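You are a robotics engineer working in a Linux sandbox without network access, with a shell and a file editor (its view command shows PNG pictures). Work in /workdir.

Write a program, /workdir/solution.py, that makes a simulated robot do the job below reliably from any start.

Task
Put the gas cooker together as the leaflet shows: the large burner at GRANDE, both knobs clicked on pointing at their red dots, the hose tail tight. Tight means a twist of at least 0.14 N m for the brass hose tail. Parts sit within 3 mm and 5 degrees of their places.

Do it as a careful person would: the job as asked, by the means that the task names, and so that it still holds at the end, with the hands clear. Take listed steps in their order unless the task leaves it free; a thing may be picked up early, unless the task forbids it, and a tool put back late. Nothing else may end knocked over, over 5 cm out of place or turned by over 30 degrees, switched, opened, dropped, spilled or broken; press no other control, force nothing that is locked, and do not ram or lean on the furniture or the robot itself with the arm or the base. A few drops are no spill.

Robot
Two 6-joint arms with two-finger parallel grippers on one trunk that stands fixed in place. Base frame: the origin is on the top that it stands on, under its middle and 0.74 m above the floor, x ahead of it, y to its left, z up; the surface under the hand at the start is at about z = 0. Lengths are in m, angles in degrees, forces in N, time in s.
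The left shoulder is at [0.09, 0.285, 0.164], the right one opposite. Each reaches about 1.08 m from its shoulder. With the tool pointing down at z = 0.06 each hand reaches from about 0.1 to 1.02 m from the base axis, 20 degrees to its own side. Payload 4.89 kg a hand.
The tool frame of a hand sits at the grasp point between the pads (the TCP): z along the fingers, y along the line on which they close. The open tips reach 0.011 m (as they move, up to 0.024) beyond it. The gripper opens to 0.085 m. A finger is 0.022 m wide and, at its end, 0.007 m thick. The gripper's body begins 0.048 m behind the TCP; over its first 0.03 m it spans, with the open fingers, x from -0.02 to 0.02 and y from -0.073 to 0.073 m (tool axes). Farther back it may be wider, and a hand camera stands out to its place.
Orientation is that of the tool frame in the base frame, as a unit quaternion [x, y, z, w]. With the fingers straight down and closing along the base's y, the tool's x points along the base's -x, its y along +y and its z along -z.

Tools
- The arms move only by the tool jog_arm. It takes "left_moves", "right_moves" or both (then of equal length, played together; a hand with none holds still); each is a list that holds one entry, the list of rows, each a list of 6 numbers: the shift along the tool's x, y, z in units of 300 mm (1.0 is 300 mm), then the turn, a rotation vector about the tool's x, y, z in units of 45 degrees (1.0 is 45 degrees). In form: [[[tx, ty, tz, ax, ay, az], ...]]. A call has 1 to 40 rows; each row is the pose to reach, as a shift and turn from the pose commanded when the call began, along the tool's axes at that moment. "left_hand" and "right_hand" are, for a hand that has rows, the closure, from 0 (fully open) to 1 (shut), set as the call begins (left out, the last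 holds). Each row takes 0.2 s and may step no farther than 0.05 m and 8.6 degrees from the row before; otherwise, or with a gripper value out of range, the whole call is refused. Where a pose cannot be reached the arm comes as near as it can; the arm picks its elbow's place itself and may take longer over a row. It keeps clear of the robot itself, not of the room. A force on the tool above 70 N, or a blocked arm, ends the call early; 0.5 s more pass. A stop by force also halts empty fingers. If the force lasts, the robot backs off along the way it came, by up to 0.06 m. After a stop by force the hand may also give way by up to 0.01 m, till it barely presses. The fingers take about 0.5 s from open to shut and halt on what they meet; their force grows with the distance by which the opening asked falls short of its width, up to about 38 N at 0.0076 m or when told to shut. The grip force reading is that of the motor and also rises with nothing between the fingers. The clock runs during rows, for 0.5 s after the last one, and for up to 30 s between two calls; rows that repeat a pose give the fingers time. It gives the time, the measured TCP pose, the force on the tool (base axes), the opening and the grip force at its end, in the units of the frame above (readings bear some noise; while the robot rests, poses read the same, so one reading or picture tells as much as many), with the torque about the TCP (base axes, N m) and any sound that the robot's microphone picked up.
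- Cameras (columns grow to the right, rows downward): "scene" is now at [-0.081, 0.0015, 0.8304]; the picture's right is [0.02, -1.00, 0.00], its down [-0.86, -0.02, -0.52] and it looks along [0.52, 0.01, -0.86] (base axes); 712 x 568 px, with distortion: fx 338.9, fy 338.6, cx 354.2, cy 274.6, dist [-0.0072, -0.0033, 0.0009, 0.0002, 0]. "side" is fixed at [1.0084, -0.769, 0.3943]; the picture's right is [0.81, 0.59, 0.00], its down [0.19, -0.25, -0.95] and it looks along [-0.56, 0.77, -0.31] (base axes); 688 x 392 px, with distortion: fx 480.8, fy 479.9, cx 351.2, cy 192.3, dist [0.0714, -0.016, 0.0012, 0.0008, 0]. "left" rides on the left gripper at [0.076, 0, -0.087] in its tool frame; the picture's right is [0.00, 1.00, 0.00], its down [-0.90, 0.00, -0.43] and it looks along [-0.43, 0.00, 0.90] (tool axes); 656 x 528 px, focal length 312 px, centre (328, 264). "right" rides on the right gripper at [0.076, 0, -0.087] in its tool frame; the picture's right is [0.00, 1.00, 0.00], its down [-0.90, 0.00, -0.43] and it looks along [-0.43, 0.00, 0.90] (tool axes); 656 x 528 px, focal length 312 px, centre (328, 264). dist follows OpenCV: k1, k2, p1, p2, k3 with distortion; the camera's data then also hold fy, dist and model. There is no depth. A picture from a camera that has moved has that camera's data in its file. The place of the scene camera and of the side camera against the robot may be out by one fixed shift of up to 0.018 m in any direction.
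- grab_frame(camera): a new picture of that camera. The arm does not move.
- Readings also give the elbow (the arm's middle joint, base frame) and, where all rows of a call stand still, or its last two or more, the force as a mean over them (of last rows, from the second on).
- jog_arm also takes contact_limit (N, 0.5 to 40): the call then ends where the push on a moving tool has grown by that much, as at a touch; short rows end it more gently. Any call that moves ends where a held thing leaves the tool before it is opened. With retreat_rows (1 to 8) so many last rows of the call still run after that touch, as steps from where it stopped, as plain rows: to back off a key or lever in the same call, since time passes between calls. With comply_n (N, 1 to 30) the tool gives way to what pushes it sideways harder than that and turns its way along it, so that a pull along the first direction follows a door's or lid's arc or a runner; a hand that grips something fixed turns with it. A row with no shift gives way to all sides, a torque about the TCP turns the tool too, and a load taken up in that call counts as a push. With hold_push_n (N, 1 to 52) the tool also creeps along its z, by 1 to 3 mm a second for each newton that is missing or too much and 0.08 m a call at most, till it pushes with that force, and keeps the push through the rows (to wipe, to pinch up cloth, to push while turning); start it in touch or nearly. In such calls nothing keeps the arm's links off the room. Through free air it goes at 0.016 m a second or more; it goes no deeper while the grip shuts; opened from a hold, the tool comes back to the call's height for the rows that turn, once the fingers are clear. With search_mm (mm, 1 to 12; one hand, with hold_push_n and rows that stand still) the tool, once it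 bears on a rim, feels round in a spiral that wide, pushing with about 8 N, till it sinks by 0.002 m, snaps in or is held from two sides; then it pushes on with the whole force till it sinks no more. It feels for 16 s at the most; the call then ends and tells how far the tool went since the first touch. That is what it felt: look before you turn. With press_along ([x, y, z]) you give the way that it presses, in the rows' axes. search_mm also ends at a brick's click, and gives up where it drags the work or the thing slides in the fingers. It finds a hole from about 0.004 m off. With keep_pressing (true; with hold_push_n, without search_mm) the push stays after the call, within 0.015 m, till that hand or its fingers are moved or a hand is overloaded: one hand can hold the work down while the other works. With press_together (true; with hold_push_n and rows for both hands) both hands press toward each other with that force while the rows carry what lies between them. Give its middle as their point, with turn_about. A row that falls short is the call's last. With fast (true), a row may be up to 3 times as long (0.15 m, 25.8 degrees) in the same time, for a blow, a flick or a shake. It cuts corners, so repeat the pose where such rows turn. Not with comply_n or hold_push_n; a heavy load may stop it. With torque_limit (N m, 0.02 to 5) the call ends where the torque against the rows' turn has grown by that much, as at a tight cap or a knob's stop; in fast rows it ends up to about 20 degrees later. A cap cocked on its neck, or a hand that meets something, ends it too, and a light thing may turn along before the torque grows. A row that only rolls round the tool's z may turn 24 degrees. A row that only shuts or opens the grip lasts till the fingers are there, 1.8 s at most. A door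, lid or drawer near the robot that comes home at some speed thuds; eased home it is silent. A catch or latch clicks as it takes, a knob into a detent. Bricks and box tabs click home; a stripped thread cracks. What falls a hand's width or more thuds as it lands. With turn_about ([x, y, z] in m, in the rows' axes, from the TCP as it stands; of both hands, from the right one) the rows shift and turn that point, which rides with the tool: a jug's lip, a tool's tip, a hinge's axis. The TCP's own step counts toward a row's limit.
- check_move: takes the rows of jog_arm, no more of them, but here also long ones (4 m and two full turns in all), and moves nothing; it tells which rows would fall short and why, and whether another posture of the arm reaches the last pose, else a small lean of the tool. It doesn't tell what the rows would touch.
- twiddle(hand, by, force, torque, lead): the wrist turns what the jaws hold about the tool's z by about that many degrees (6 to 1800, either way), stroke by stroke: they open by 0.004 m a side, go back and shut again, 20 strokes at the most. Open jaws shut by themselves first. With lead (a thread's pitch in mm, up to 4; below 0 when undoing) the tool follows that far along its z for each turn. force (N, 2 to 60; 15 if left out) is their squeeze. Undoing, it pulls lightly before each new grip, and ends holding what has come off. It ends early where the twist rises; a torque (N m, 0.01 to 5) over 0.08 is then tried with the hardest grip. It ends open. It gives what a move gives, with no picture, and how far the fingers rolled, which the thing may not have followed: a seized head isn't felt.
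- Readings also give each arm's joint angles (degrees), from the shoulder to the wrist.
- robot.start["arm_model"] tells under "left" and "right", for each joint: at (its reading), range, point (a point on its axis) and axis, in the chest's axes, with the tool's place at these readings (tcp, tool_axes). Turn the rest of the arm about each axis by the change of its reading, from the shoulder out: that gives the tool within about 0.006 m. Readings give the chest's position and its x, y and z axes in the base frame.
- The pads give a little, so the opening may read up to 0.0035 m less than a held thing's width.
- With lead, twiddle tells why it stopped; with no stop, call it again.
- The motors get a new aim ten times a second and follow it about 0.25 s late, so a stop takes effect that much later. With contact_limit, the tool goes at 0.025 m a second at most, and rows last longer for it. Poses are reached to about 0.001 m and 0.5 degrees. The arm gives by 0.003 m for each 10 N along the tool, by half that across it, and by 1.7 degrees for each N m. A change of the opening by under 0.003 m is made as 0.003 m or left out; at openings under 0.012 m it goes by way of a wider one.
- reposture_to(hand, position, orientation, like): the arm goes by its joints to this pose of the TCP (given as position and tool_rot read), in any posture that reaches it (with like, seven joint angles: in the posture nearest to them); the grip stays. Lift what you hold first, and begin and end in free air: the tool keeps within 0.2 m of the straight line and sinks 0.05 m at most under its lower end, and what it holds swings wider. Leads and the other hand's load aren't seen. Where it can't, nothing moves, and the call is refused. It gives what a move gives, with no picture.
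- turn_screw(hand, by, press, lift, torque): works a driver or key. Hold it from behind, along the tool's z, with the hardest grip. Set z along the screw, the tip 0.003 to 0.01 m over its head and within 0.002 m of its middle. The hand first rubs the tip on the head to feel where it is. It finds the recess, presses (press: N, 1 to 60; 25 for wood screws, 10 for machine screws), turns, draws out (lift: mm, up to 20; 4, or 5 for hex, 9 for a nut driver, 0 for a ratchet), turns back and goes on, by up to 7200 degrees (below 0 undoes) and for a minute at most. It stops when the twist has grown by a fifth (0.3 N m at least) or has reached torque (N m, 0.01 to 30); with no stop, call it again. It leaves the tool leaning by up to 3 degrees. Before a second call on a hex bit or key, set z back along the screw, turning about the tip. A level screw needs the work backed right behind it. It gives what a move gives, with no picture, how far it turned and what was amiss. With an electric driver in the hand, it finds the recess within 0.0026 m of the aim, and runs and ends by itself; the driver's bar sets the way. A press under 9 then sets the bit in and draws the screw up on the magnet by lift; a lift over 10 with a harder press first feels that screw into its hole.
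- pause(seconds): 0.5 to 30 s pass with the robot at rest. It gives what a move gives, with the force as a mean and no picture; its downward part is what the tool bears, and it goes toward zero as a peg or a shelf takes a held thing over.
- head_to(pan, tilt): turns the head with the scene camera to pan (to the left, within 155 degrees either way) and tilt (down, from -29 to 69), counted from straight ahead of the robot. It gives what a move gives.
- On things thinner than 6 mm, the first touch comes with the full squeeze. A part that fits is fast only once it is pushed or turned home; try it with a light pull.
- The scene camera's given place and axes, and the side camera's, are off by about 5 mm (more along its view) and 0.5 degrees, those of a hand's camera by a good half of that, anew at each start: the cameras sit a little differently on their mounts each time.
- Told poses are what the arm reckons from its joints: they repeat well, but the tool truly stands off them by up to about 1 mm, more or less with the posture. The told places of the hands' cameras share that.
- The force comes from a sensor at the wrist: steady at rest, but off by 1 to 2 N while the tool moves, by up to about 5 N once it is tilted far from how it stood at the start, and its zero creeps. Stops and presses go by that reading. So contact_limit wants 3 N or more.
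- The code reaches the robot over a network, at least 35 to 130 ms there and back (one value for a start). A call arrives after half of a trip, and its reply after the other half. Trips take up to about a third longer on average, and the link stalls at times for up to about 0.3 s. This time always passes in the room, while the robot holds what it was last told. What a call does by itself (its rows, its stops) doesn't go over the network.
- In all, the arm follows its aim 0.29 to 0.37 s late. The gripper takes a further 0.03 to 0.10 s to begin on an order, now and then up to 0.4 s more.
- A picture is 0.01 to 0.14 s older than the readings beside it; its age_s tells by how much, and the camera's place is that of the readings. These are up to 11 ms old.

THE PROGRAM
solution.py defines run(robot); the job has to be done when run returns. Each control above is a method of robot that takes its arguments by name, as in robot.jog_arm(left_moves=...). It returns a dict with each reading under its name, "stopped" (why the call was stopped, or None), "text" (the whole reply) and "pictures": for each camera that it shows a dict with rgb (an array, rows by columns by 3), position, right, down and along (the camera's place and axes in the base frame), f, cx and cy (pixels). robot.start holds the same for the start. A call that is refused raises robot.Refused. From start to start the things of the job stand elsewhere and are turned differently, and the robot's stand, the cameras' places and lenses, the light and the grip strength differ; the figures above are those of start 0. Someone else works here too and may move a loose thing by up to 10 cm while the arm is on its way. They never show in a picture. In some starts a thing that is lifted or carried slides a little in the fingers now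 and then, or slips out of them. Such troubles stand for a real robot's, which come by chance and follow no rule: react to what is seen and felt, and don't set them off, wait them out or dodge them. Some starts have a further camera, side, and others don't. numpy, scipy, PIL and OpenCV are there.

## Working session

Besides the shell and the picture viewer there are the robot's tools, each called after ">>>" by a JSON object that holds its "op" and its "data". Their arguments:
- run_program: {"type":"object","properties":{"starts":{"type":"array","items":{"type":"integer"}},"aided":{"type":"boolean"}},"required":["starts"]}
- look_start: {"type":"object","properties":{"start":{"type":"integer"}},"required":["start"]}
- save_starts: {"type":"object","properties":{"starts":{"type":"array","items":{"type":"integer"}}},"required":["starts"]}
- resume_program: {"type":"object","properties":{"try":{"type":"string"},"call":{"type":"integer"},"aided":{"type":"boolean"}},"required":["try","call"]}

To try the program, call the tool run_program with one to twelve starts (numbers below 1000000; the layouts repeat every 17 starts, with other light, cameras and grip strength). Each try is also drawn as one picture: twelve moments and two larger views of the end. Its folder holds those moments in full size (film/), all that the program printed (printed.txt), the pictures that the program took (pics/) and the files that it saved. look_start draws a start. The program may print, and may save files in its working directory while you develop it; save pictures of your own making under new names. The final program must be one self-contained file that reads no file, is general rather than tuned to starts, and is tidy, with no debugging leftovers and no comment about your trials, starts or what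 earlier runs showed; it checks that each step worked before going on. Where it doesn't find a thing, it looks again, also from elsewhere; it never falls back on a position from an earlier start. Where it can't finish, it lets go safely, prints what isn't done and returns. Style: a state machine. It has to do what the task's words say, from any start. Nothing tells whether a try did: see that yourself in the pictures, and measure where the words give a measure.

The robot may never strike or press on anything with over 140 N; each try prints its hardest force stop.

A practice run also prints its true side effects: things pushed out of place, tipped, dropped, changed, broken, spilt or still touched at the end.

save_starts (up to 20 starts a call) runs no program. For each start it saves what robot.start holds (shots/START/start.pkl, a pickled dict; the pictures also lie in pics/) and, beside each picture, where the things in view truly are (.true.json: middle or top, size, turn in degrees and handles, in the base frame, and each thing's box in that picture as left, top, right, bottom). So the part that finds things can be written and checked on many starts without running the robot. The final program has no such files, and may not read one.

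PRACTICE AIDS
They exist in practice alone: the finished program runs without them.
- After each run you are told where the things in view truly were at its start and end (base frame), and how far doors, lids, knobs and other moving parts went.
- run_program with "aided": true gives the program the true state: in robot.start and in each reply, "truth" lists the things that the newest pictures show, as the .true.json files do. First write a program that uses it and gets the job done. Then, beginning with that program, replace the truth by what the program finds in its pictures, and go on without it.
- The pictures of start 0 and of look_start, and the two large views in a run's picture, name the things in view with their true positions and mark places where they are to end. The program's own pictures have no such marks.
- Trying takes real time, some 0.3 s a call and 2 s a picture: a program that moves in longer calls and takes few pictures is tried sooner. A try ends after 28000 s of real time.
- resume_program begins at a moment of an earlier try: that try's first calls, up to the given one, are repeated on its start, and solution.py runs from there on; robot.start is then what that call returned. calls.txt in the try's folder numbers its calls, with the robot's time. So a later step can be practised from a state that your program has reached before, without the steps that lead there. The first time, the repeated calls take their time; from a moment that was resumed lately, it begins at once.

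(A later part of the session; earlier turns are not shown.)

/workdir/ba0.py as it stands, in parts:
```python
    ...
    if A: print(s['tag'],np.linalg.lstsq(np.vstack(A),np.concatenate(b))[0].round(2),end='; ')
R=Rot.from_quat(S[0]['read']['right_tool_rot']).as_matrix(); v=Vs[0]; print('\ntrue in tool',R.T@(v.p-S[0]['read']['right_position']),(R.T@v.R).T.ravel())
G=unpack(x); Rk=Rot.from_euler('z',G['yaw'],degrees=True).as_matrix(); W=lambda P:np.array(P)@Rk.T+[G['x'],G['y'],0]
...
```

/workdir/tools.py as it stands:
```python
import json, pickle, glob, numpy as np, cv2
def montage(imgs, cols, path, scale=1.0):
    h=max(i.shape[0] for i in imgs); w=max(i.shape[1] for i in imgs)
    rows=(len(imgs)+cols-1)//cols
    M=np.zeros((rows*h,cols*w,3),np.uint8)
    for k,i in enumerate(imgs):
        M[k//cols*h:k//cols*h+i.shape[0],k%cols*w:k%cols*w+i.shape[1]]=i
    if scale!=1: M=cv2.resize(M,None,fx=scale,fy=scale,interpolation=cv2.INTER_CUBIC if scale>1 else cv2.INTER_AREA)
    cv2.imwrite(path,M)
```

View /workdir/view/a.png

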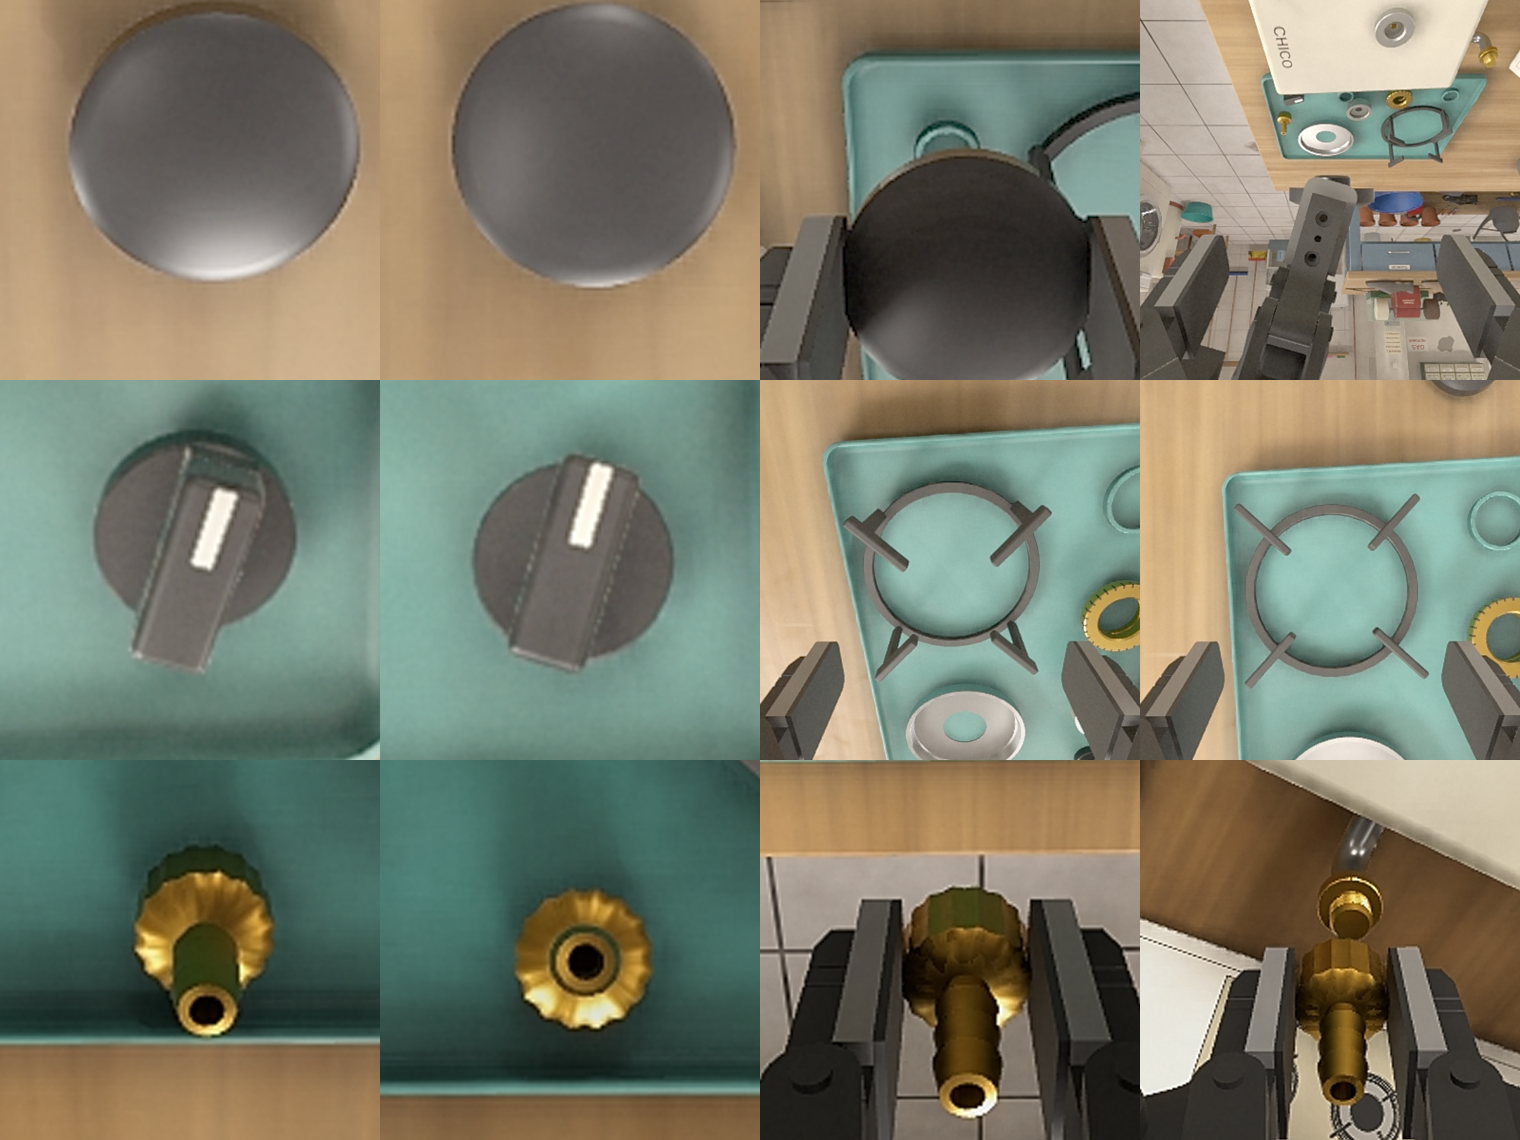

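```bash
mkdir -p /workdir/src && cd /workdir/src && cat > 1_geometry.py <<'E'
"""Put the two-burner gas cooker together in the order of its leaflet.

Lengths are in mm and angles in degrees, except where they pass to or from the robot.
A pose is a 4 x 4 matrix. A part's own frame has z along its axis and its origin at its foot.
"""
import itertools
from dataclasses import dataclass, field

import cv2
import numpy as np
from numpy.linalg import inv, norm
from scipy.spatial.transform import Rotation


# ---------------------------------------------------------------- poses and solids

def shift(x=0.0, y=0.0, z=0.0):
    pose = np.eye(4)
    pose[:3, 3] = x, y, z
    return pose


def turn(x=0.0, y=0.0, z=0.0):
    """A turn by the rotation vector (x, y, z)."""
    pose = np.eye(4)
    pose[:3, :3] = cv2.Rodrigues(np.radians([x, y, z]))[0]
    return pose


def step(six):
    return shift(*six[:3]) @ turn(*six[3:])


def step_between(start, end):
    """The shift and rotation vector that lead from one pose to another, in the axes of the first."""
    change = inv(start) @ end
    return np.r_[change[:3, 3], Rotation.from_matrix(change[:3, :3]).as_rotvec(degrees=True)]


def carried(pose, points):
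    return points @ pose[:3, :3].T + pose[:3, 3]


def yaw_of(pose):
    return np.degrees(np.arctan2(pose[1, 0] - pose[0, 1], pose[0, 0] + pose[1, 1]))


def tilt_of(pose):
    return np.degrees(np.arccos(np.clip(pose[2, 2], -1, 1)))


def levelled(pose):
    return shift(*pose[:3, 3]) @ turn(z=yaw_of(pose))


def apart(first, second):
    return norm(first[:3, 3] - second[:3, 3])


def wrapped(angle, period=360):
    return (angle + period / 2) % period - period / 2


class Box:
    """A box between the given limits along the axes of a pose."""

    def __init__(self, x, y, z, pose=np.eye(4)):
        limits = np.sort(np.array([x, y, z], float))
        self.half = (limits[:, 1] - limits[:, 0]) / 2
        self.pose = pose @ shift(*limits.mean(1))
        self.inward = inv(self.pose)

    def distance(self, points):
        over = np.abs(carried(self.inward, points)) - self.half
        x, y, z = np.moveaxis(over, -1, 0)
        outside = np.maximum(x, 0) ** 2 + np.maximum(y, 0) ** 2 + np.maximum(z, 0) ** 2
        return np.sqrt(outside) + np.minimum(np.maximum(np.maximum(x, y), z), 0)

    def skin(self, spacing):
        """Points all over the surface."""
        axes = [np.linspace(-half, half, int(np.ceil(2 * half / spacing)) + 1) for half in self.half]
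        points = np.array(list(itertools.product(*axes)))
        return carried(self.pose, points[np.isclose(np.abs(points), self.half).any(1)])


class Lathe:
    """A solid of revolution about an upright axis, given by its outline of (radius, height) corners."""

    CELL = 0.125
    MARGIN = 8.0

    def __init__(self, outline, at=(0, 0)):
        outline = np.array(outline, float)
        self.at = at
        self.low = np.array([-self.MARGIN, outline[:, 1].min() - self.MARGIN])
        self.high = outline.max(0) + self.MARGIN
        outline[outline[:, 0] == 0, 0] = -self.MARGIN
        filled = np.zeros(((self.high - self.low) / self.CELL).astype(int)[::-1] + 2, np.uint8)
        cv2.fillPoly(filled, [np.round((outline - self.low) / self.CELL).astype(np.int32)], 1)
        outside, inside = (cv2.distanceTransform(mask, cv2.DIST_L2, 0) for mask in (1 - filled, filled))
        self.table = (outside - np.maximum(inside - 1, 0)) * self.CELL

    def distance(self, points):
        r, z = np.hypot(points[..., 0] - self.at[0], points[..., 1] - self.at[1]), points[..., 2]
        near_r, near_z = np.minimum(r, self.high[0]), np.clip(z, self.low[1], self.high[1])
        rows = ((near_z - self.low[1]) / self.CELL + 0.5).astype(int)
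        columns = ((near_r - self.low[0]) / self.CELL + 0.5).astype(int)
        return self.table[rows, columns] + np.hypot(r - near_r, z - near_z)


def circle(r, z, at=(0, 0), spacing=2.5):
    """Edge points of a level circle, each row a place and a direction."""
    angle = np.linspace(0, 2 * np.pi, int(np.clip(2 * np.pi * r / spacing, 16, 80)), endpoint=False)
    cos, sin, zero = np.cos(angle), np.sin(angle), 0 * angle
    return np.c_[at[0] + r * cos, at[1] + r * sin, z + zero, -sin, cos, zero]


def segment(start, end, spacing=2.5):
    """Edge points of a straight line, each row a place and a direction."""
    start, end = np.array(start, float), np.array(end, float)
    count = max(2, round(norm(end - start) / spacing))
    places = start + (end - start) * (np.arange(count)[:, None] + 0.5) / count
    return np.c_[places, np.tile((end - start) / norm(end - start), (count, 1))]


def frame(x, y, z, spacing=2.5, corner=0.0):
    """Edge points of a level rectangle, without its corners."""
    lengthwise = [segment((x[0] + corner, side, z), (x[1] - corner, side, z), spacing) for side in y]
    crosswise = [segment((side, y[0] + corner, z), (side, y[1] - corner, z), spacing) for side in x]
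    return np.vstack(lengthwise + crosswise)


def moved(pose, edges):
    return np.c_[carried(pose, edges[:, :3]), edges[:, 3:] @ pose[:3, :3].T]


def dots(r, z, count=8, at=(0, 0)):
    angle = np.linspace(0, 2 * np.pi, count, endpoint=False)
    return np.c_[at[0] + r * np.cos(angle), at[1] + r * np.sin(angle), z + 0 * angle]


class Shape:
    """What a kind of thing fills (solids) and how it looks (edges, and spots of known colours)."""

    def __init__(self, solids, edges=(), spots=(), period=0):
        self.solids = solids
        self.edges = np.vstack([*edges, np.empty((0, 6))])
        self.spots = [(colour, np.array(points, float)) for colour, points in spots]
        self.period = period  # the least turn about z that shows no change; 0 for a round thing
        self.size = norm(self.edges[:, :3], axis=1).max(initial=0)

    def distance(self, points):
        return np.min([solid.distance(points) for solid in self.solids], axis=0)


@dataclass(eq=False)
class Thing:
    shape: Shape
    pose: np.ndarray = None

    def distance(self, points):
        return self.shape.distance(carried(inv(self.pose), points))

E
cat > 2_shapes.py <<'E'

# ---------------------------------------------------------------- the things of the job

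PLATE_TOP = 66.0
TRAY_FLOOR = 4.0
GRANDE, CHICO = -1, 1  # the side of the cooker's x on which each burner lies
SOCKET = {side: (88.0 * side, 25.0) for side in (GRANDE, CHICO)}
SPINDLE = {side: (45.0 * side, -83.0) for side in (GRANDE, CHICO)}
RED_DOT = {side: (45.0 * side, -60.0) for side in (GRANDE, CHICO)}
INLET = (130.0, 133.0)
QUARTERS = [turn(z=angle) for angle in (45, 135, 225, 315)]


def cooker_shape():
    solids = [Box((-179, 179), (-109, 109), (0, PLATE_TOP - 0.5)), Box((126, 134), (109, 137), (30, 60)),
              Lathe([(0, 60), (9.5, 60), (9.5, 68), (6, 68), (6, 76.8), (4.9, 78), (0, 78)], INLET)]
    edges = [circle(9.5, 68, INLET, 2), circle(4.9, 78, INLET, 2)]
    spots = [("brass", dots(6, 72, 6, INLET))]
    for side, bore in ((GRANDE, 14), (CHICO, 11)):
        solids.append(Lathe([(bore - 1.6, 60), (19.1, 60), (19.1, 73.2), (18.3, 74), (bore, 74),
                             (bore - 1.6, 72.4)], SOCKET[side]))
        solids.append(Lathe([(0, 60), (3, 60), (3, 78.2), (2, 79.5), (0, 79.5)], SPINDLE[side]))
        edges += [circle(19.1, 73.2, SOCKET[side]), circle(bore, 74, SOCKET[side]),
                  circle(bore - 1.6, 72.4, SOCKET[side]), circle(2.85, PLATE_TOP, RED_DOT[side])]
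    edges.append(frame((-180, 180), (-110, 110), PLATE_TOP - 2, spacing=7, corner=12))
    spots.append(("white", list(itertools.product((-165, 0, 165), (-95, 0, 95), [PLATE_TOP]))))
    return Shape(solids, edges, spots, period=360)


def tray_shape():
    solids = [Box((-165, 165), (-115, 115), (0, TRAY_FLOOR))]
    for side in (-1, 1):
        solids += [Box((-165, 165), (111 * side, 115 * side), (0, 13)),
                   Box((161 * side, 165 * side), (-115, 115), (0, 13))]
    spots = [("teal", frame((-155, 155), (-105, 105), TRAY_FLOOR, spacing=45)[:, :3])]
    return Shape(solids, [frame((-165, 165), (-115, 115), 12, spacing=7, corner=12)], spots, period=180)


def leaflet_shape():
    """The leaning board on its stand, facing along x, with the origin under the middle of its lower edge."""
    board = shift(z=3) @ turn(y=-25) @ turn(y=-90)
    solids = [Box((0, 297), (-210, 210), (0, 3), board), Box((-193, 0), (-210, 210), (0, 3))]
    outline = frame((0, 297), (-210, 210), 0, spacing=8)
    margin = frame((3, 294), (-207, 207), 0, spacing=30)[:, :3]
    return Shape(solids, [moved(board, outline)], [("white", carried(board, margin))], period=360)


def dish_shape():
    outline = [(19.7, 0), (49, 0), (52, 3), (52, 12), (49, 12), (49, 5), (46, 2), (19.7, 2)]
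    edges = [circle(52, 12), circle(49, 12), circle(46, 2), circle(19.7, 1.8)]
    return Shape([Lathe(outline)], edges, [("steel", np.r_[dots(27, 2), dots(42, 2)])])


def head_shape(r):
    outline = [(0, 0), (r * 0.45, 0), (r * 0.45, 7), (r, 12), (r, 23), (r - 4, 23), (r - 5, 22), (r - 5, 16), (0, 16)]
    edges = [circle(r, 23), circle(r - 4, 23), circle(r - 5, 22), circle(r, 12)]
    return Shape([Lathe(outline)], edges, [("steel", np.r_[dots(r - 2.5, 23), dots(r - 8, 19)])])


def ring_shape(r):
    outline = [(r - 10, 0), (r - 5.5, 0), (r - 5.5, 6), (r, 6), (r, 14.5), (r - 9, 15), (r - 10, 13.7)]
    edges = [circle(r, 14.5), circle(r - 9, 15), circle(r - 10, 13.7), circle(r, 6)]
    return Shape([Lathe(outline)], edges, [("brass", dots(r - 4.5, 15, 12))])


def cap_shape(r):
    outline = [(0, 0), (r - 11.5, 0), (r - 11.5, 6), (r, 6), (r, 10), (r * 0.6, 13), (0, 14)]
    edges = [circle(r, 10), circle(r, 6)]
    return Shape([Lathe(outline)], edges, [("black", np.r_[dots(r - 4, 11, 12), dots(r * 0.4, 13, 6)])])


def support_shape():
    """The pan support, turned as it stands on the cooker: its arms lie on the diagonals."""
    solids = [Lathe([(53.5, 0), (60, 0), (60, 7), (53.5, 7)])]
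    edges = [circle(60, 6.5), circle(53.5, 6.5), circle(60, 0.5), circle(53.5, 0.5)]
    spots = [dots(56.7, 5, 16)]
    for quarter in QUARTERS:
        solids += [Box((54, 64), (-2.5, 2.5), (0, 46), quarter), Box((30, 68), (-2.5, 2.5), (45, 54), quarter)]
        edges += [moved(quarter, segment((31, y, z), (67, y, z))) for y in (-2.5, 2.5) for z in (45.5, 53.5)]
        spots.append(carried(quarter, segment((32, 0, 52), (66, 0, 52), 9)[:, :3]))
    return Shape(solids, edges, [("black", np.vstack(spots))], period=90)


def knob_shape():
    """The knob, with its white mark toward +y."""
    solids = [Lathe([(0, 0), (16, 0), (16, 7.5), (13, 12), (0, 12)]), Box((-6, 6), (-15, 15), (0, 22))]
    edges = [circle(16, 7.5), circle(16, 0), frame((-6, 6), (-15, 15), 21.3, 2, corner=1),
             frame((-1.5, 1.5), (2, 14), 22, 1.5)]
    spots = [("black", np.r_[dots(11, 12, 2), [(0, -5, 22), (0, -10, 22)]]),
             ("bright", [(0, y, 22) for y in (5, 8, 11)])]
    return Shape(solids, edges, spots, period=360)


def tail_shape():
    outline = [(0, 0), (11.4, 0), (11.4, 12), (5, 17), (5, 35), (4, 38), (0, 38)]
    edges = [circle(11.4, 0, spacing=2), circle(11.4, 12, spacing=2), circle(4, 38, spacing=1),
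             circle(2.4, 38, spacing=1)]
    return Shape([Lathe(outline)], edges, [("brass", np.r_[dots(8, 14), dots(3.5, 38, 4)])])


COOKER, TRAY, LEAFLET = cooker_shape(), tray_shape(), leaflet_shape()
DISH, SUPPORT, KNOB, TAIL = dish_shape(), support_shape(), knob_shape(), tail_shape()
BURNER_RADIUS = {GRANDE: 27, CHICO: 20}
HEAD = {side: head_shape(r) for side, r in BURNER_RADIUS.items()}
RING = {side: ring_shape(r) for side, r in BURNER_RADIUS.items()}
CAP = {side: cap_shape(r + 1) for side, r in BURNER_RADIUS.items()}
TABLE = Thing(Shape([Box((-400, 900), (-900, 900), (-100, 0))]), np.eye(4))


def tip_reach(opening):
    """How far the finger tips stand out beyond the tool's origin."""
    return np.sqrt(56.8 ** 2 - (37 - (85 - opening) / 2) ** 2) - 32.8


def gripper_boxes(opening):
    """Pads first, then the fingers' links and the palm, in the tool's frame."""
    tip, half = tip_reach(opening), opening / 2
    pads = [Box((-11, 11), (half * side, (half + 7.5) * side), (tip - 38, tip)) for side in (-1, 1)]
    links = [Box((-14, 14), ((half + 2) * side, (half + 18) * side), (tip - 60, tip - 30)) for side in (-1, 1)]
    knuckles = Box((-20, 20), (-43 - 0.36 * opening, 43 + 0.36 * opening), (-100, tip - 58))
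    return pads + links + [knuckles]

E
cat > 3_vision.py <<'E'

# ---------------------------------------------------------------- seeing

# Lower and upper limits of a colour's log brightness, log red / green and log blue / green,
# all against the white of the cooker.
COLOURS = {
    "white": ((-0.7, -0.12, -0.18), (0.6, 0.12, 0.22)),
    "bright": ((-0.8, -0.15, -0.2), (0.6, 0.15, 0.3)),
    "steel": ((-1.1, -0.12, -0.05), (0.4, 0.14, 0.3)),
    "black": ((-4.0, -0.2, -0.1), (-1.1, 0.25, 0.4)),
    "brass": ((-1.8, -0.1, -3.0), (0.2, 0.5, -0.7)),
    "teal": ((-1.8, -2.0, -0.1), (0.1, -0.3, 0.4)),
}
COLOUR_SOFTNESS = (0.3, 0.1, 0.15)
SIGHT_STEPS = np.geomspace(1.2, 330, 56)


def sampled(image, pixels, interpolation=cv2.INTER_LINEAR):
    """The image's values at an (n, m, 2) array of pixel places."""
    pixels = np.ascontiguousarray(pixels, np.float32)
    return np.concatenate([cv2.remap(image, pixels[first:first + 30000], None, interpolation,
                                     borderMode=cv2.BORDER_REPLICATE)
                           for first in range(0, len(pixels), 30000)])


@dataclass
class Camera:
    """What is learnt about a hand's camera: how it sits off its told place, and how it shows white."""
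    mount: np.ndarray = field(default_factory=lambda: np.eye(4))
    white: np.ndarray = None


class View:
    """One picture of a hand's camera, with the tool's pose and the gripper's opening at that time."""

    def __init__(self, picture, camera, tool, opening):
        self.camera, self.tool = camera, tool
        self.gripper = Thing(Shape(gripper_boxes(opening)), tool)
        self.image = np.asarray(picture["rgb"], np.float32)
        self.focal, self.middle = float(picture["f"]), np.array([picture["cx"], picture["cy"]], np.float32)
        self.told = shift(*np.multiply(picture["position"], 1000))
        axes = np.transpose([picture["right"], picture["down"], picture["along"]])
        self.told[:3, :3] = Rotation.from_matrix(axes).as_matrix()
        self.maps = {}

    @property
    def pose(self):
        return self.told @ self.camera.mount

    def pixels(self, local):
        """The pixel places of points given in the camera's frame."""
        return local[..., :2] / np.maximum(local[..., 2:], 1) * self.focal + self.middle

    def across(self, local, directions):
        """The unit normals in the picture of edges given in the camera's frame."""
        along = directions[..., :2] * local[..., 2:] - local[..., :2] * directions[..., 2:]
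        return along[..., ::-1] * np.float32([-1, 1]) / (np.hypot(along[..., :1], along[..., 1:]) + 1e-6)

    def within(self, pixels):
        height, width = self.image.shape[:2]
        u, v = pixels[..., 0], pixels[..., 1]
        return (u > 4) & (u < width - 5) & (v > 4) & (v < height - 5)

    def sees(self, points, thing, others=()):
        """Which of a thing's points are in the picture, hidden neither by itself, the gripper nor others."""
        eye = self.pose[:3, 3]
        seen = self.within(self.pixels(carried(inv(self.pose), points)))
        length = norm(eye - points, axis=1)[:, None]
        sight = points[:, None] + (eye - points)[:, None] * np.minimum(SIGHT_STEPS / length, 1)[..., None]
        seen &= thing.distance(sight).min(1) > -0.3
        seen &= self.gripper.distance(sight).min(1) > 1.0
        for other in others:
            if other is not thing and apart(other.pose, thing.pose) < other.shape.size + thing.shape.size + 60:
                seen &= other.distance(sight).min(1) > -0.3
        return seen

    def edge_map(self, blur):
        """Per pixel the doubled angle of the edge there, as a vector of length 0 (no edge) to 1."""
        if blur not in self.maps:
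            smooth = cv2.GaussianBlur(np.sqrt(self.image + 8), (0, 0), blur)
            du, dv = (cv2.Sobel(smooth, cv2.CV_32F, *order) * (blur / 8) for order in ((1, 0), (0, 1)))
            uu, vv, uv = (du * du).sum(2), (dv * dv).sum(2), (du * dv).sum(2)
            self.maps[blur] = np.dstack([uu - vv, 2 * uv]) / (uu + vv + 0.12)[..., None]
        return self.maps[blur]

    def colour_map(self, colour):
        """Per pixel how well it suits a colour, from 0 to 1."""
        if colour not in self.maps:
            ratio = np.log((self.image + 4) / (self.camera.white + 4))
            tone = np.dstack([ratio[..., 1], ratio[..., 0] - ratio[..., 1], ratio[..., 2] - ratio[..., 1]])
            off = (tone - np.clip(tone, *COLOURS[colour])) / COLOUR_SOFTNESS
            self.maps[colour] = np.exp(-(off ** 2).sum(2)).astype(np.float32)
        return self.maps[colour]

    def edge_fit(self, local, directions, blur):
        normal = self.across(local, directions)
        doubled = sampled(self.edge_map(blur), self.pixels(local))
        u, v = normal[..., 0], normal[..., 1]
        return doubled[..., 0] * (u * u - v * v) + doubled[..., 1] * 2 * u * v

    def find_edges(self, edges, span):
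        """Seeks each edge within span pixels across it. Gives its place, its normal and a weight."""
        local = moved(inv(self.pose), edges)
        expected, normal = self.pixels(local[:, :3]), self.across(local[:, :3], local[:, 3:])
        offsets = np.arange(-span - 1, span + 1.01, 0.5)
        line = expected[:, None] + normal[:, None] * offsets[:, None]
        along = (normal[:, ::-1] * (-1, 1))[:, None]
        profile = sum(sampled(self.image, line + k * along, cv2.INTER_CUBIC) for k in (-1, 0, 1)) / 3
        slope = norm(profile[:, 2:] - profile[:, :-2], axis=2)
        before, here, after, offsets = slope[:, :-2], slope[:, 1:-1], slope[:, 2:], offsets[2:-2]
        merit = ((here > before) & (here >= after)) * np.sqrt(here) * np.exp(-(offsets / span) ** 2)
        best = np.arange(len(edges)), merit.argmax(1)
        before, here, after = before[best], here[best], after[best]
        offset = offsets[best[1]] + 0.25 * (before - after) / np.minimum(before - 2 * here + after, -1e-3)
        weight = (merit[best] > 0) * np.clip((here - 4) / 16, 0, 1)
        return expected + normal * np.clip(offset, -span, span)[:, None], normal, weight


def colour_scores(shape, view, attitude, places):
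    """How well the picture's colours suit the shape, turned by attitude, at each of the places."""
    inward = inv(view.pose)
    origins = carried(inward, places).astype(np.float32)[:, None]
    score = 0
    for colour, points in shape.spots:
        pixels = view.pixels(origins + (points @ (inward @ attitude)[:3, :3].T).astype(np.float32))
        score = score + (sampled(view.colour_map(colour), pixels) * view.within(pixels)).mean(1)
    return score / len(shape.spots)


def edge_scores(edges, view, attitude, places, blur):
    """How well the picture shows the edges, turned by attitude, at each of the places."""
    inward = inv(view.pose)
    edges = (edges.reshape(-1, 3) @ (inward @ attitude)[:3, :3].T).reshape(-1, 6).astype(np.float32)
    local = carried(inward, places).astype(np.float32)[:, None] + edges[:, :3]
    return (view.edge_fit(local, edges[:, 3:], blur) * view.within(view.pixels(local))).mean(1)


def grid(x, y, heights, spacing):
    axes = [np.arange(low, high + spacing / 2, spacing) for low, high in (x, y)]
    return np.stack(np.meshgrid(*axes, heights), -1).reshape(-1, 3)


def scan(shape, view, places, attitudes, spacing, count=1):
    """The best distinct poses of a shape among all pairs of places (so far apart) and attitudes."""
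    blur = float(np.clip(np.round(0.6 * spacing * view.focal / norm(view.pose[:3, 3] - places.mean(0))), 1, 4))
    edges = shape.edges[::max(1, len(shape.edges) // 90)]
    colour = np.array([colour_scores(shape, view, attitude, places) for attitude in attitudes])
    least = max(0.15, np.sort(colour, axis=None)[-min(colour.size, 6000 * count)])
    score = np.zeros_like(colour)
    for k, attitude in enumerate(attitudes):
        kept = colour[k] >= least
        if kept.any():
            score[k, kept] = np.sqrt(colour[k, kept]) * edge_scores(edges, view, attitude, places[kept], blur)
    poses = []
    while len(poses) < count and score.max() > 0:
        k, n = np.unravel_index(score.argmax(), score.shape)
        poses.append(shift(*places[n]) @ attitudes[k])
        score[:, norm(places[:, :2] - places[n, :2], axis=1) < 0.6 * shape.size] = 0
    return poses


def match(thing, views, others=()):
    """How well the pictures show the thing at its pose, by its edges and colours, from 0 to 1."""
    edges = moved(thing.pose, thing.shape.edges)
    fits, suits = [], [[] for _ in thing.shape.spots]
    for view in views:
        local = moved(inv(view.pose), edges)[None]
        fits += list(view.edge_fit(local[..., :3], local[..., 3:], 1.0)[0, view.sees(edges[:, :3], thing, others)])
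        for suit, (colour, points) in zip(suits, thing.shape.spots):
            points = carried(thing.pose, points)
            pixels = view.pixels(carried(inv(view.pose), points))[None]
            suit += list(sampled(view.colour_map(colour), pixels)[0, view.sees(points, thing, others)])
    if len(fits) < 0.15 * len(edges) or not any(suits):
        return 0.0
    return max(np.mean(fits), 0) * np.mean([np.mean(suit) for suit in suits if suit])


def refine(thing, views, slack, others=(), spans=(4, 2.5, 1.5), mount_slack=None):
    """Moves a thing till its edges lie on those in the pictures.

    slack tells how far it is likely to be off, as a shift and a turn in its own axes.
    With mount_slack, the mount of the camera that took the pictures is fitted along with it.
    """
    camera, first_pose, first_mount = views[0].camera, thing.pose, views[0].camera.mount
    scale = np.r_[slack, [] if mount_slack is None else mount_slack]
    state = np.zeros(len(scale))

    def adopt(values):
        thing.pose = first_pose @ step((values * scale)[:6])
        if mount_slack is not None:
            camera.mount = first_mount @ step((values * scale)[6:])

    def misses(values):
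        adopt(values)
        return np.concatenate([((view.pixels(carried(inv(view.pose) @ thing.pose, points)) - found) * normal).sum(1)
                               for view, points, found, normal, _ in marks])

    edges = thing.shape.edges
    shown = [(view, edges[view.sees(carried(thing.pose, edges[:, :3]), thing, others)]) for view in views]
    shown = [(view, seen) for view, seen in shown if len(seen)]
    for span in np.repeat(spans, 2) if shown else ():
        marks = [(view, seen[:, :3], *view.find_edges(moved(thing.pose, seen), span)) for view, seen in shown]
        weight, miss = np.concatenate([mark[-1] for mark in marks]), misses(state)
        slopes = np.transpose([(misses(state + 0.01 * unit) - miss) / 0.01 for unit in np.eye(len(state))])
        change = np.zeros(len(state))
        for _ in range(4):
            trust = slopes.T * (0.5 * weight / (1 + ((miss + slopes @ change) / (0.35 * span)) ** 2))
            change = -np.linalg.solve(trust @ slopes + np.eye(len(state)), trust @ miss + state)
        state = state + change
        adopt(state)

E
cat > /workdir/dev.py <<'E'
import glob, pickle, json, time
exec(''.join(open(f).read() for f in sorted(glob.glob('/workdir/src/[0-9]_*.py'))))
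from tools import montage
np.set_printoptions(precision=2,suppress=True,linewidth=200)
def toolpose(r,h):
    T=shift(*np.multiply(r[h+'_position'],1000)); T[:3,:3]=Rotation.from_quat(r[h+'_tool_rot']).as_matrix(); return T
def mkview(s,cams):
    h=s['hand']; return View(s['pic'],cams[h],toolpose(s['read'],h),s['read'][h+'_width']*1000)
def show(T): return f"({T[0,3]:.1f},{T[1,3]:.1f},{T[2,3]:.1f}) yaw {yaw_of(T):.1f} tilt {tilt_of(T):.1f}"
def overlay(v,things,P=None,half=None,size=380,others=(),gamma=0.7,draw=True):
    if P is None: P=carried(things[0].pose,things[0].shape.edges[:,:3].mean(0))
    u=v.pixels(carried(inv(v.pose),np.array(P,float)))
    if half is None: half=np.abs(v.pixels(carried(inv(v.pose)@things[0].pose,things[0].shape.edges[:,:3]))-u).max()*1.15
    sc=size/2/half; M=np.array([[sc,0,(half-u[0])*sc],[0,sc,(half-u[1])*sc]],float)
    im=cv2.warpAffine(np.uint8(255*(v.image[:,:,::-1]/255)**gamma),M,(size,size),flags=cv2.INTER_CUBIC)
    for t in things if draw else ():
        E=carried(t.pose,t.shape.edges[:,:3]); E=E[v.sees(E,t,others)]
        for q in v.pixels(carried(inv(v.pose),E)): cv2.circle(im,tuple(np.round((M@np.r_[q,1])*16).astype(int).tolist()),14,(0,0,255),-1,cv2.LINE_AA,4)
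    return im
def truth(k):
    out={}
    for f in glob.glob(f'/workdir/shots/{k%17}/pics/*.true.json'):
        for t in json.load(open(f))['things']: out[(t['name'],tuple(t['centre']))]=t
    return list(out.values())
E
cd /workdir && cat > t1.py <<'E'
from dev import *
cams={'left':Camera(white=np.array([230,220,200.])),'right':Camera(white=np.array([230,220,200.]))}
S5=[s for s in pickle.load(open('runs/005_start0/shots.pkl','rb')) if s['tag']!='fing']
S0=pickle.load(open('parts0.pkl','rb'))
for h,S in (('right',S5),('left',S0[45:])):
    V=[mkview(s,cams) for s in S]; c=Thing(COOKER,shift(518,-22,0)@turn(z=93.4)); t=time.time()
    refine(c,V,[3,3,.01,.01,.01,1],spans=(12,8,5,3,2,1.5),mount_slack=[4,4,4,.5,.5,.5])
    print(h,len(V),show(c.pose),step_between(np.eye(4),cams[h].mount),time.time()-t)
    for v,s in zip(V,S):
        d=Thing(COOKER,c.pose); refine(d,[v],[1,1,.01,.01,.01,.01],spans=(2,1.5)); print(s['tag'],step_between(c.pose,d.pose)[:2],end=';')
    print()
    if h=='right': ims=[overlay(V[i],[c],size=760,P=carried(V[i].pose,np.array([0,-20,200.])),half=250) for i in (2,13)]
x=np.load('cal0R.npy'); print(x[:3]*1000,np.degrees(x[3:6]))
pickle.dump({h:cams[h].mount for h in cams},open('mount0.pkl','wb'))
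montage(ims,2,'view/a.png')
E
python3 t1.py
```

```text
right 28 (518.3,-22.1,0.0) yaw 93.5 tilt 0.0 [-1.34  3.05  0.3  -0.06  0.21 -0.09] 0.632493257522583
cal [ 0.02 -0.27];cal [0.29 0.08];sockL [-0.12  0.01];sockS [-0.22 -0.16];spin [-0.45  0.77];cal [-0.57  0.31];cal [ 0.31 -0.1 ];sockL [-0.13 -0.01];sockS [ 0.09 -0.02];spin [0.08 0.12];cal [-0.02 -0.1 ];cal [ 0.42 -0.13];sockL [ 0.07 -0.19];sockS [-0.22  0.  ];spin [0.39 0.44];cal [-0.28  0.21];cal [-0.    0.01];sockL [-0.03  0.13];sockS [-0.03  0.11];spin [0.13 0.05];cal [ 0.11 -0.25];cal [ 0.32 -0.48];sockL [-0.15  0.09];sockS [-0.01 -0.03];spin [0.55 1.23];inlet [-0.06 -0.05];inlet [-0.32 -0.19];inlet [-0.   -0.18];
left 9 (518.1,-21.8,0.0) yaw 93.3 tilt 0.0 [-1.86  0.21 -0.76  0.22 -0.13  0.21] 0.222792387008667
cal [ 0.13 -0.1 ];cal [-0.05 -0.05];spin [-0.02 -0.01];cal [0.02 0.15];cal [ 0.13 -0.05];spin [ 0.05 -0.01];cal [-0.24  0.15];cal [-0.09 -0.08];spin [0.07 0.04];
[-1.46  2.88  2.17] [-0.13  0.23 -0.03]
```

View /workdir/view/a.png

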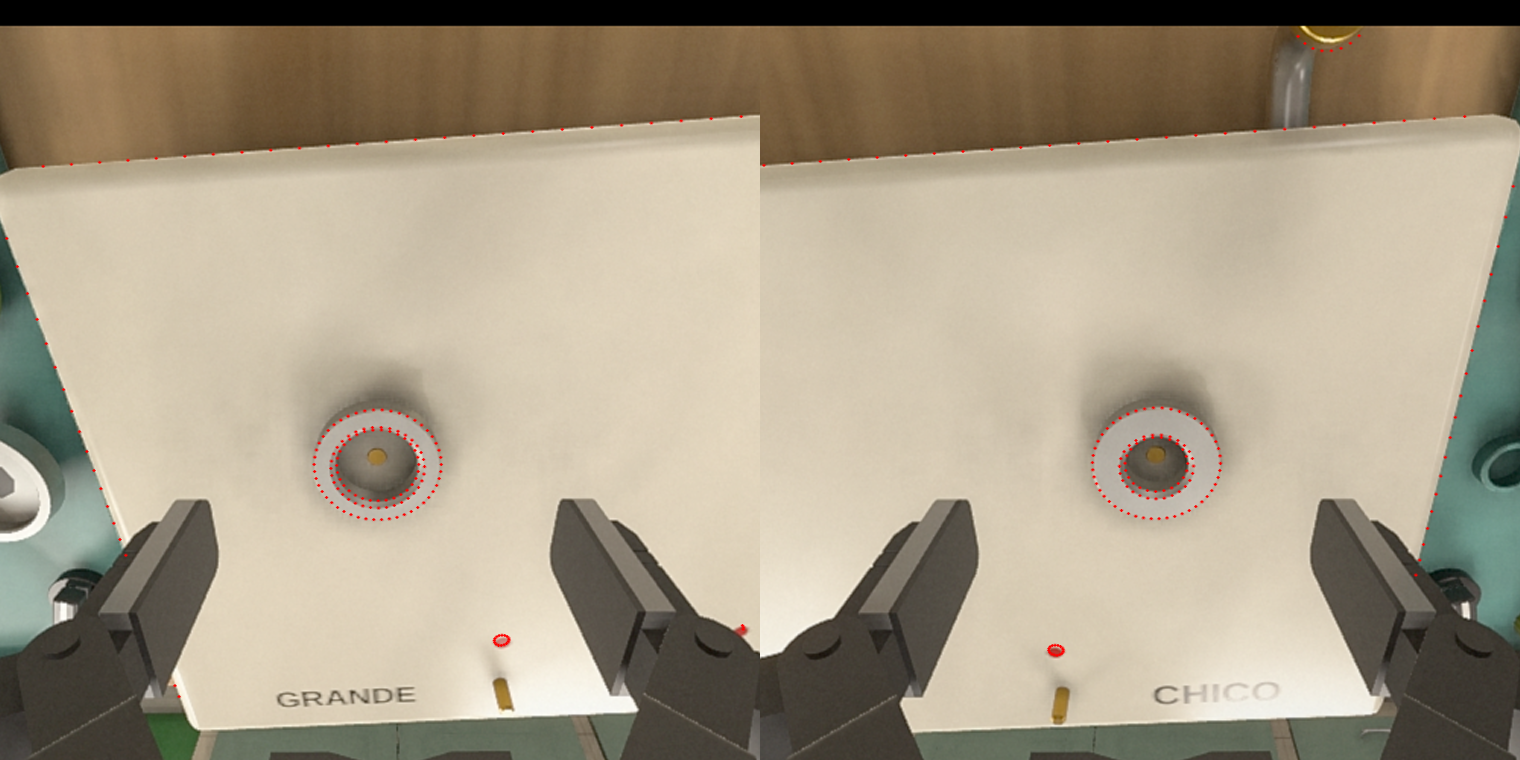

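```bash
cd /workdir && cat > tune.py <<'E'
from dev import *
from scipy.optimize import least_squares
def tune(shape,build,par,free,groups,cams=None,spans=(2.5,1.5,1.2),filt=None,others=()):
    """groups: list of (views, pose, slack). build(par)-> list of (name, edges)"""
    keys=list(free); m0={h:c.mount for h,c in (cams or {}).items()}
    n=len(keys); x=np.zeros(n+6*len(groups)+6*len(m0))
    def unpack(x):
        p=dict(par); p.update({k:par[k]+x[i] for i,k in enumerate(keys)})
        poses=[g[1]@step(x[n+6*i:n+6*i+6]*np.array(g[2])) for i,g in enumerate(groups)]
        for i,h in enumerate(m0): cams[h].mount=m0[h]@step(x[n+6*len(groups)+6*i:][:6]*np.array([4,4,4,.5,.5,.5]))
        B=build(p); return p,poses,np.vstack([e for _,e in B]),np.concatenate([[nm]*len(e) for nm,e in B])
    for span in spans:
        p,poses,E,names=unpack(x); obs=[]
        for gi,(g,T) in enumerate(zip(groups,poses)):
            th=Thing(shape,T)
            for v in g[0]:
                ok=v.sees(carried(T,E[:,:3]),th,others)
                if filt: ok&=filt(names,E,carried(inv(T),v.pose[:3,3]))
                if ok.sum()>2: obs.append((gi,v,ok,*v.find_edges(moved(T,E[ok]),span)))
        def res(x):
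            p,poses,E,_=unpack(x)
            return np.r_[np.concatenate([((v.pixels(carried(inv(v.pose)@poses[gi],E[ok,:3]))-f)*nn).sum(1)*np.sqrt(w) for gi,v,ok,f,nn,w in obs]),x[:n]*0.1,x[n:]*0.5]
        r=least_squares(res,x,loss='cauchy',f_scale=0.5,diff_step=None,x_scale='jac',jac=lambda x:np.transpose([(res(x+1e-2*u)-res(x-1e-2*u))/2e-2 for u in np.eye(len(x))]),max_nfev=12); x=r.x
    p,poses,E,names=unpack(x); rr=res(x); nm=np.concatenate([names[o[2]] for o in obs]); w=np.concatenate([o[-1] for o in obs]); rr=rr[:len(nm)]
    print({k:round(float(p[k]),2) for k in keys})
    print(' '.join(f"{k}:n{(nm==k).sum()} w{w[nm==k].mean():.2f} e{np.median(abs(rr[(nm==k)&(w>.3)])):.2f};" for k in dict.fromkeys(nm)))
    print([show(T) for T in poses],[step_between(np.eye(4),cams[h].mount) for h in m0])
    return p,poses
cams={h:Camera(mount=m,white=np.array([230,220,200.])) for h,m in pickle.load(open('mount0.pkl','rb')).items()}
S5=[s for s in pickle.load(open('runs/005_start0/shots.pkl','rb')) if s['tag']!='fing']
S0,S1,S2=(pickle.load(open(f'parts{i}.pkl','rb')) for i in range(3))
VV=lambda S:[mkview(s,cams) for s in S]
E
cat > t2.py <<'E'
from tune import *
def build(p):
    B=[('fl',circle(p['fr'],p['fz'],(p['ix'],p['iy']),.1)[::4]),('st',circle(p['sr'],p['sz'],(p['ix'],p['iy']),.1)[::4]),('st2',circle(p['sr2'],p['sz2'],(p['ix'],p['iy']),.1)[::4])]
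    for s,b in((-1,p['bL']),(1,p['bL']-3)):
        c=(p['sx']*s,p['sy'])
        B+=[('so',circle(p['so'],p['soz'],c,.1)[::2]),('b1',circle(b,p['b1z'],c,.1)[::2]),('b2',circle(b-p['ch'],p['b2z'],c,.1)[::2]),('dot',circle(p['dr'],p['dz'],(p['dx']*s,p['dy']),.1)[::5]),
            ('jet',circle(p['jr'],p['jz'],c,.1)[::5]),('sp',circle(p['pr'],p['pz'],(p['dx']*s,p['py']),.1)[::5])]
    for s in(-1,1):
        B+=[('long',segment((-160,s*p['hy'],p['ez']),(160,s*p['hy'],p['ez']),8)),('short',segment((s*p['hx'],-90,p['ez']),(s*p['hx'],90,p['ez']),8))]
    return B
def filt(names,E,eye):
    side=np.cross(E[:,3:],[0,0,1]); side*=np.sign((side*E[:,:3]).sum(1))[:,None]
    return ~(np.isin(names,['long','short'])&(((eye-E[:,:3])*side).sum(1)>-5))
par=dict(fr=9.5,fz=68,ix=130,iy=133,sr=4.9,sz=78,sr2=6,sz2=76.8,bL=14,sx=88,sy=25,so=19.1,soz=73.2,b1z=74,ch=1.6,b2z=72.4,dr=2.85,dz=66,dx=45,dy=-60,hx=180,hy=110,ez=64,jr=2.5,jz=67,pr=3,pz=78.2,py=-83)
T=shift(518.2,-22.1,0)@turn(z=93.45); sl=[1,1,.001,.001,.001,.3]
p,poses=tune(COOKER,build,par,[k for k in par if k not in('dz',)],[(VV(S5)+VV(S0[45:]),T,sl)],cams,filt=filt)
sh=Shape(COOKER.solids,[e for _,e in build(p)]); c=Thing(sh,poses[0]); V=VV(S5)
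montage([overlay(V[i],[c],carried(c.pose,np.array(P,float)),h) for i,P,h in((25,(130,133,72),30),(26,(130,133,72),30),(27,(130,133,72),30),(2,(-88,25,72),50),(4,(45,-75,70),40),(9,(45,-75,70),40),(14,(45,-75,70),40),(3,(170,100,66),50))],4,'view/a.png')
pickle.dump({h:cams[h].mount for h in cams},open('mount1.pkl','wb'))
E
python3 t2.py
```

```text
{'fr': 9.43, 'fz': 67.2, 'ix': 130.03, 'iy': 133.85, 'sr': 4.91, 'sz': 77.9, 'sr2': 6.04, 'sz2': 75.82, 'bL': 13.92, 'sx': 88.04, 'sy': 25.9, 'so': 19.0, 'soz': 73.04, 'b1z': 73.84, 'ch': 1.54, 'b2z': 72.14, 'dr': 2.86, 'dx': 45.04, 'dy': -59.16, 'hx': 180.0, 'hy': 109.95, 'ez': 59.48, 'jr': 2.93, 'jz': 66.21, 'pr': 2.94, 'pz': 77.68, 'py': -82.0}
so:n1876 w0.89 e0.25; b1:n1875 w0.90 e0.20; b2:n1761 w0.90 e0.19; dot:n896 w0.98 e0.22; jet:n746 w0.95 e0.25; sp:n561 w0.88 e0.26; long:n307 w1.00 e0.23; fl:n232 w0.90 e0.27; st:n227 w0.83 e0.22; st2:n192 w0.77 e0.25;
['(519.1,-22.0,0.0) yaw 93.5 tilt 0.0'] [array([-1.98, -0.48, -0.07,  0.06, -0.1 ,  0.03]), array([-1.39,  2.75,  2.47, -0.14,  0.21, -0.07])]
```

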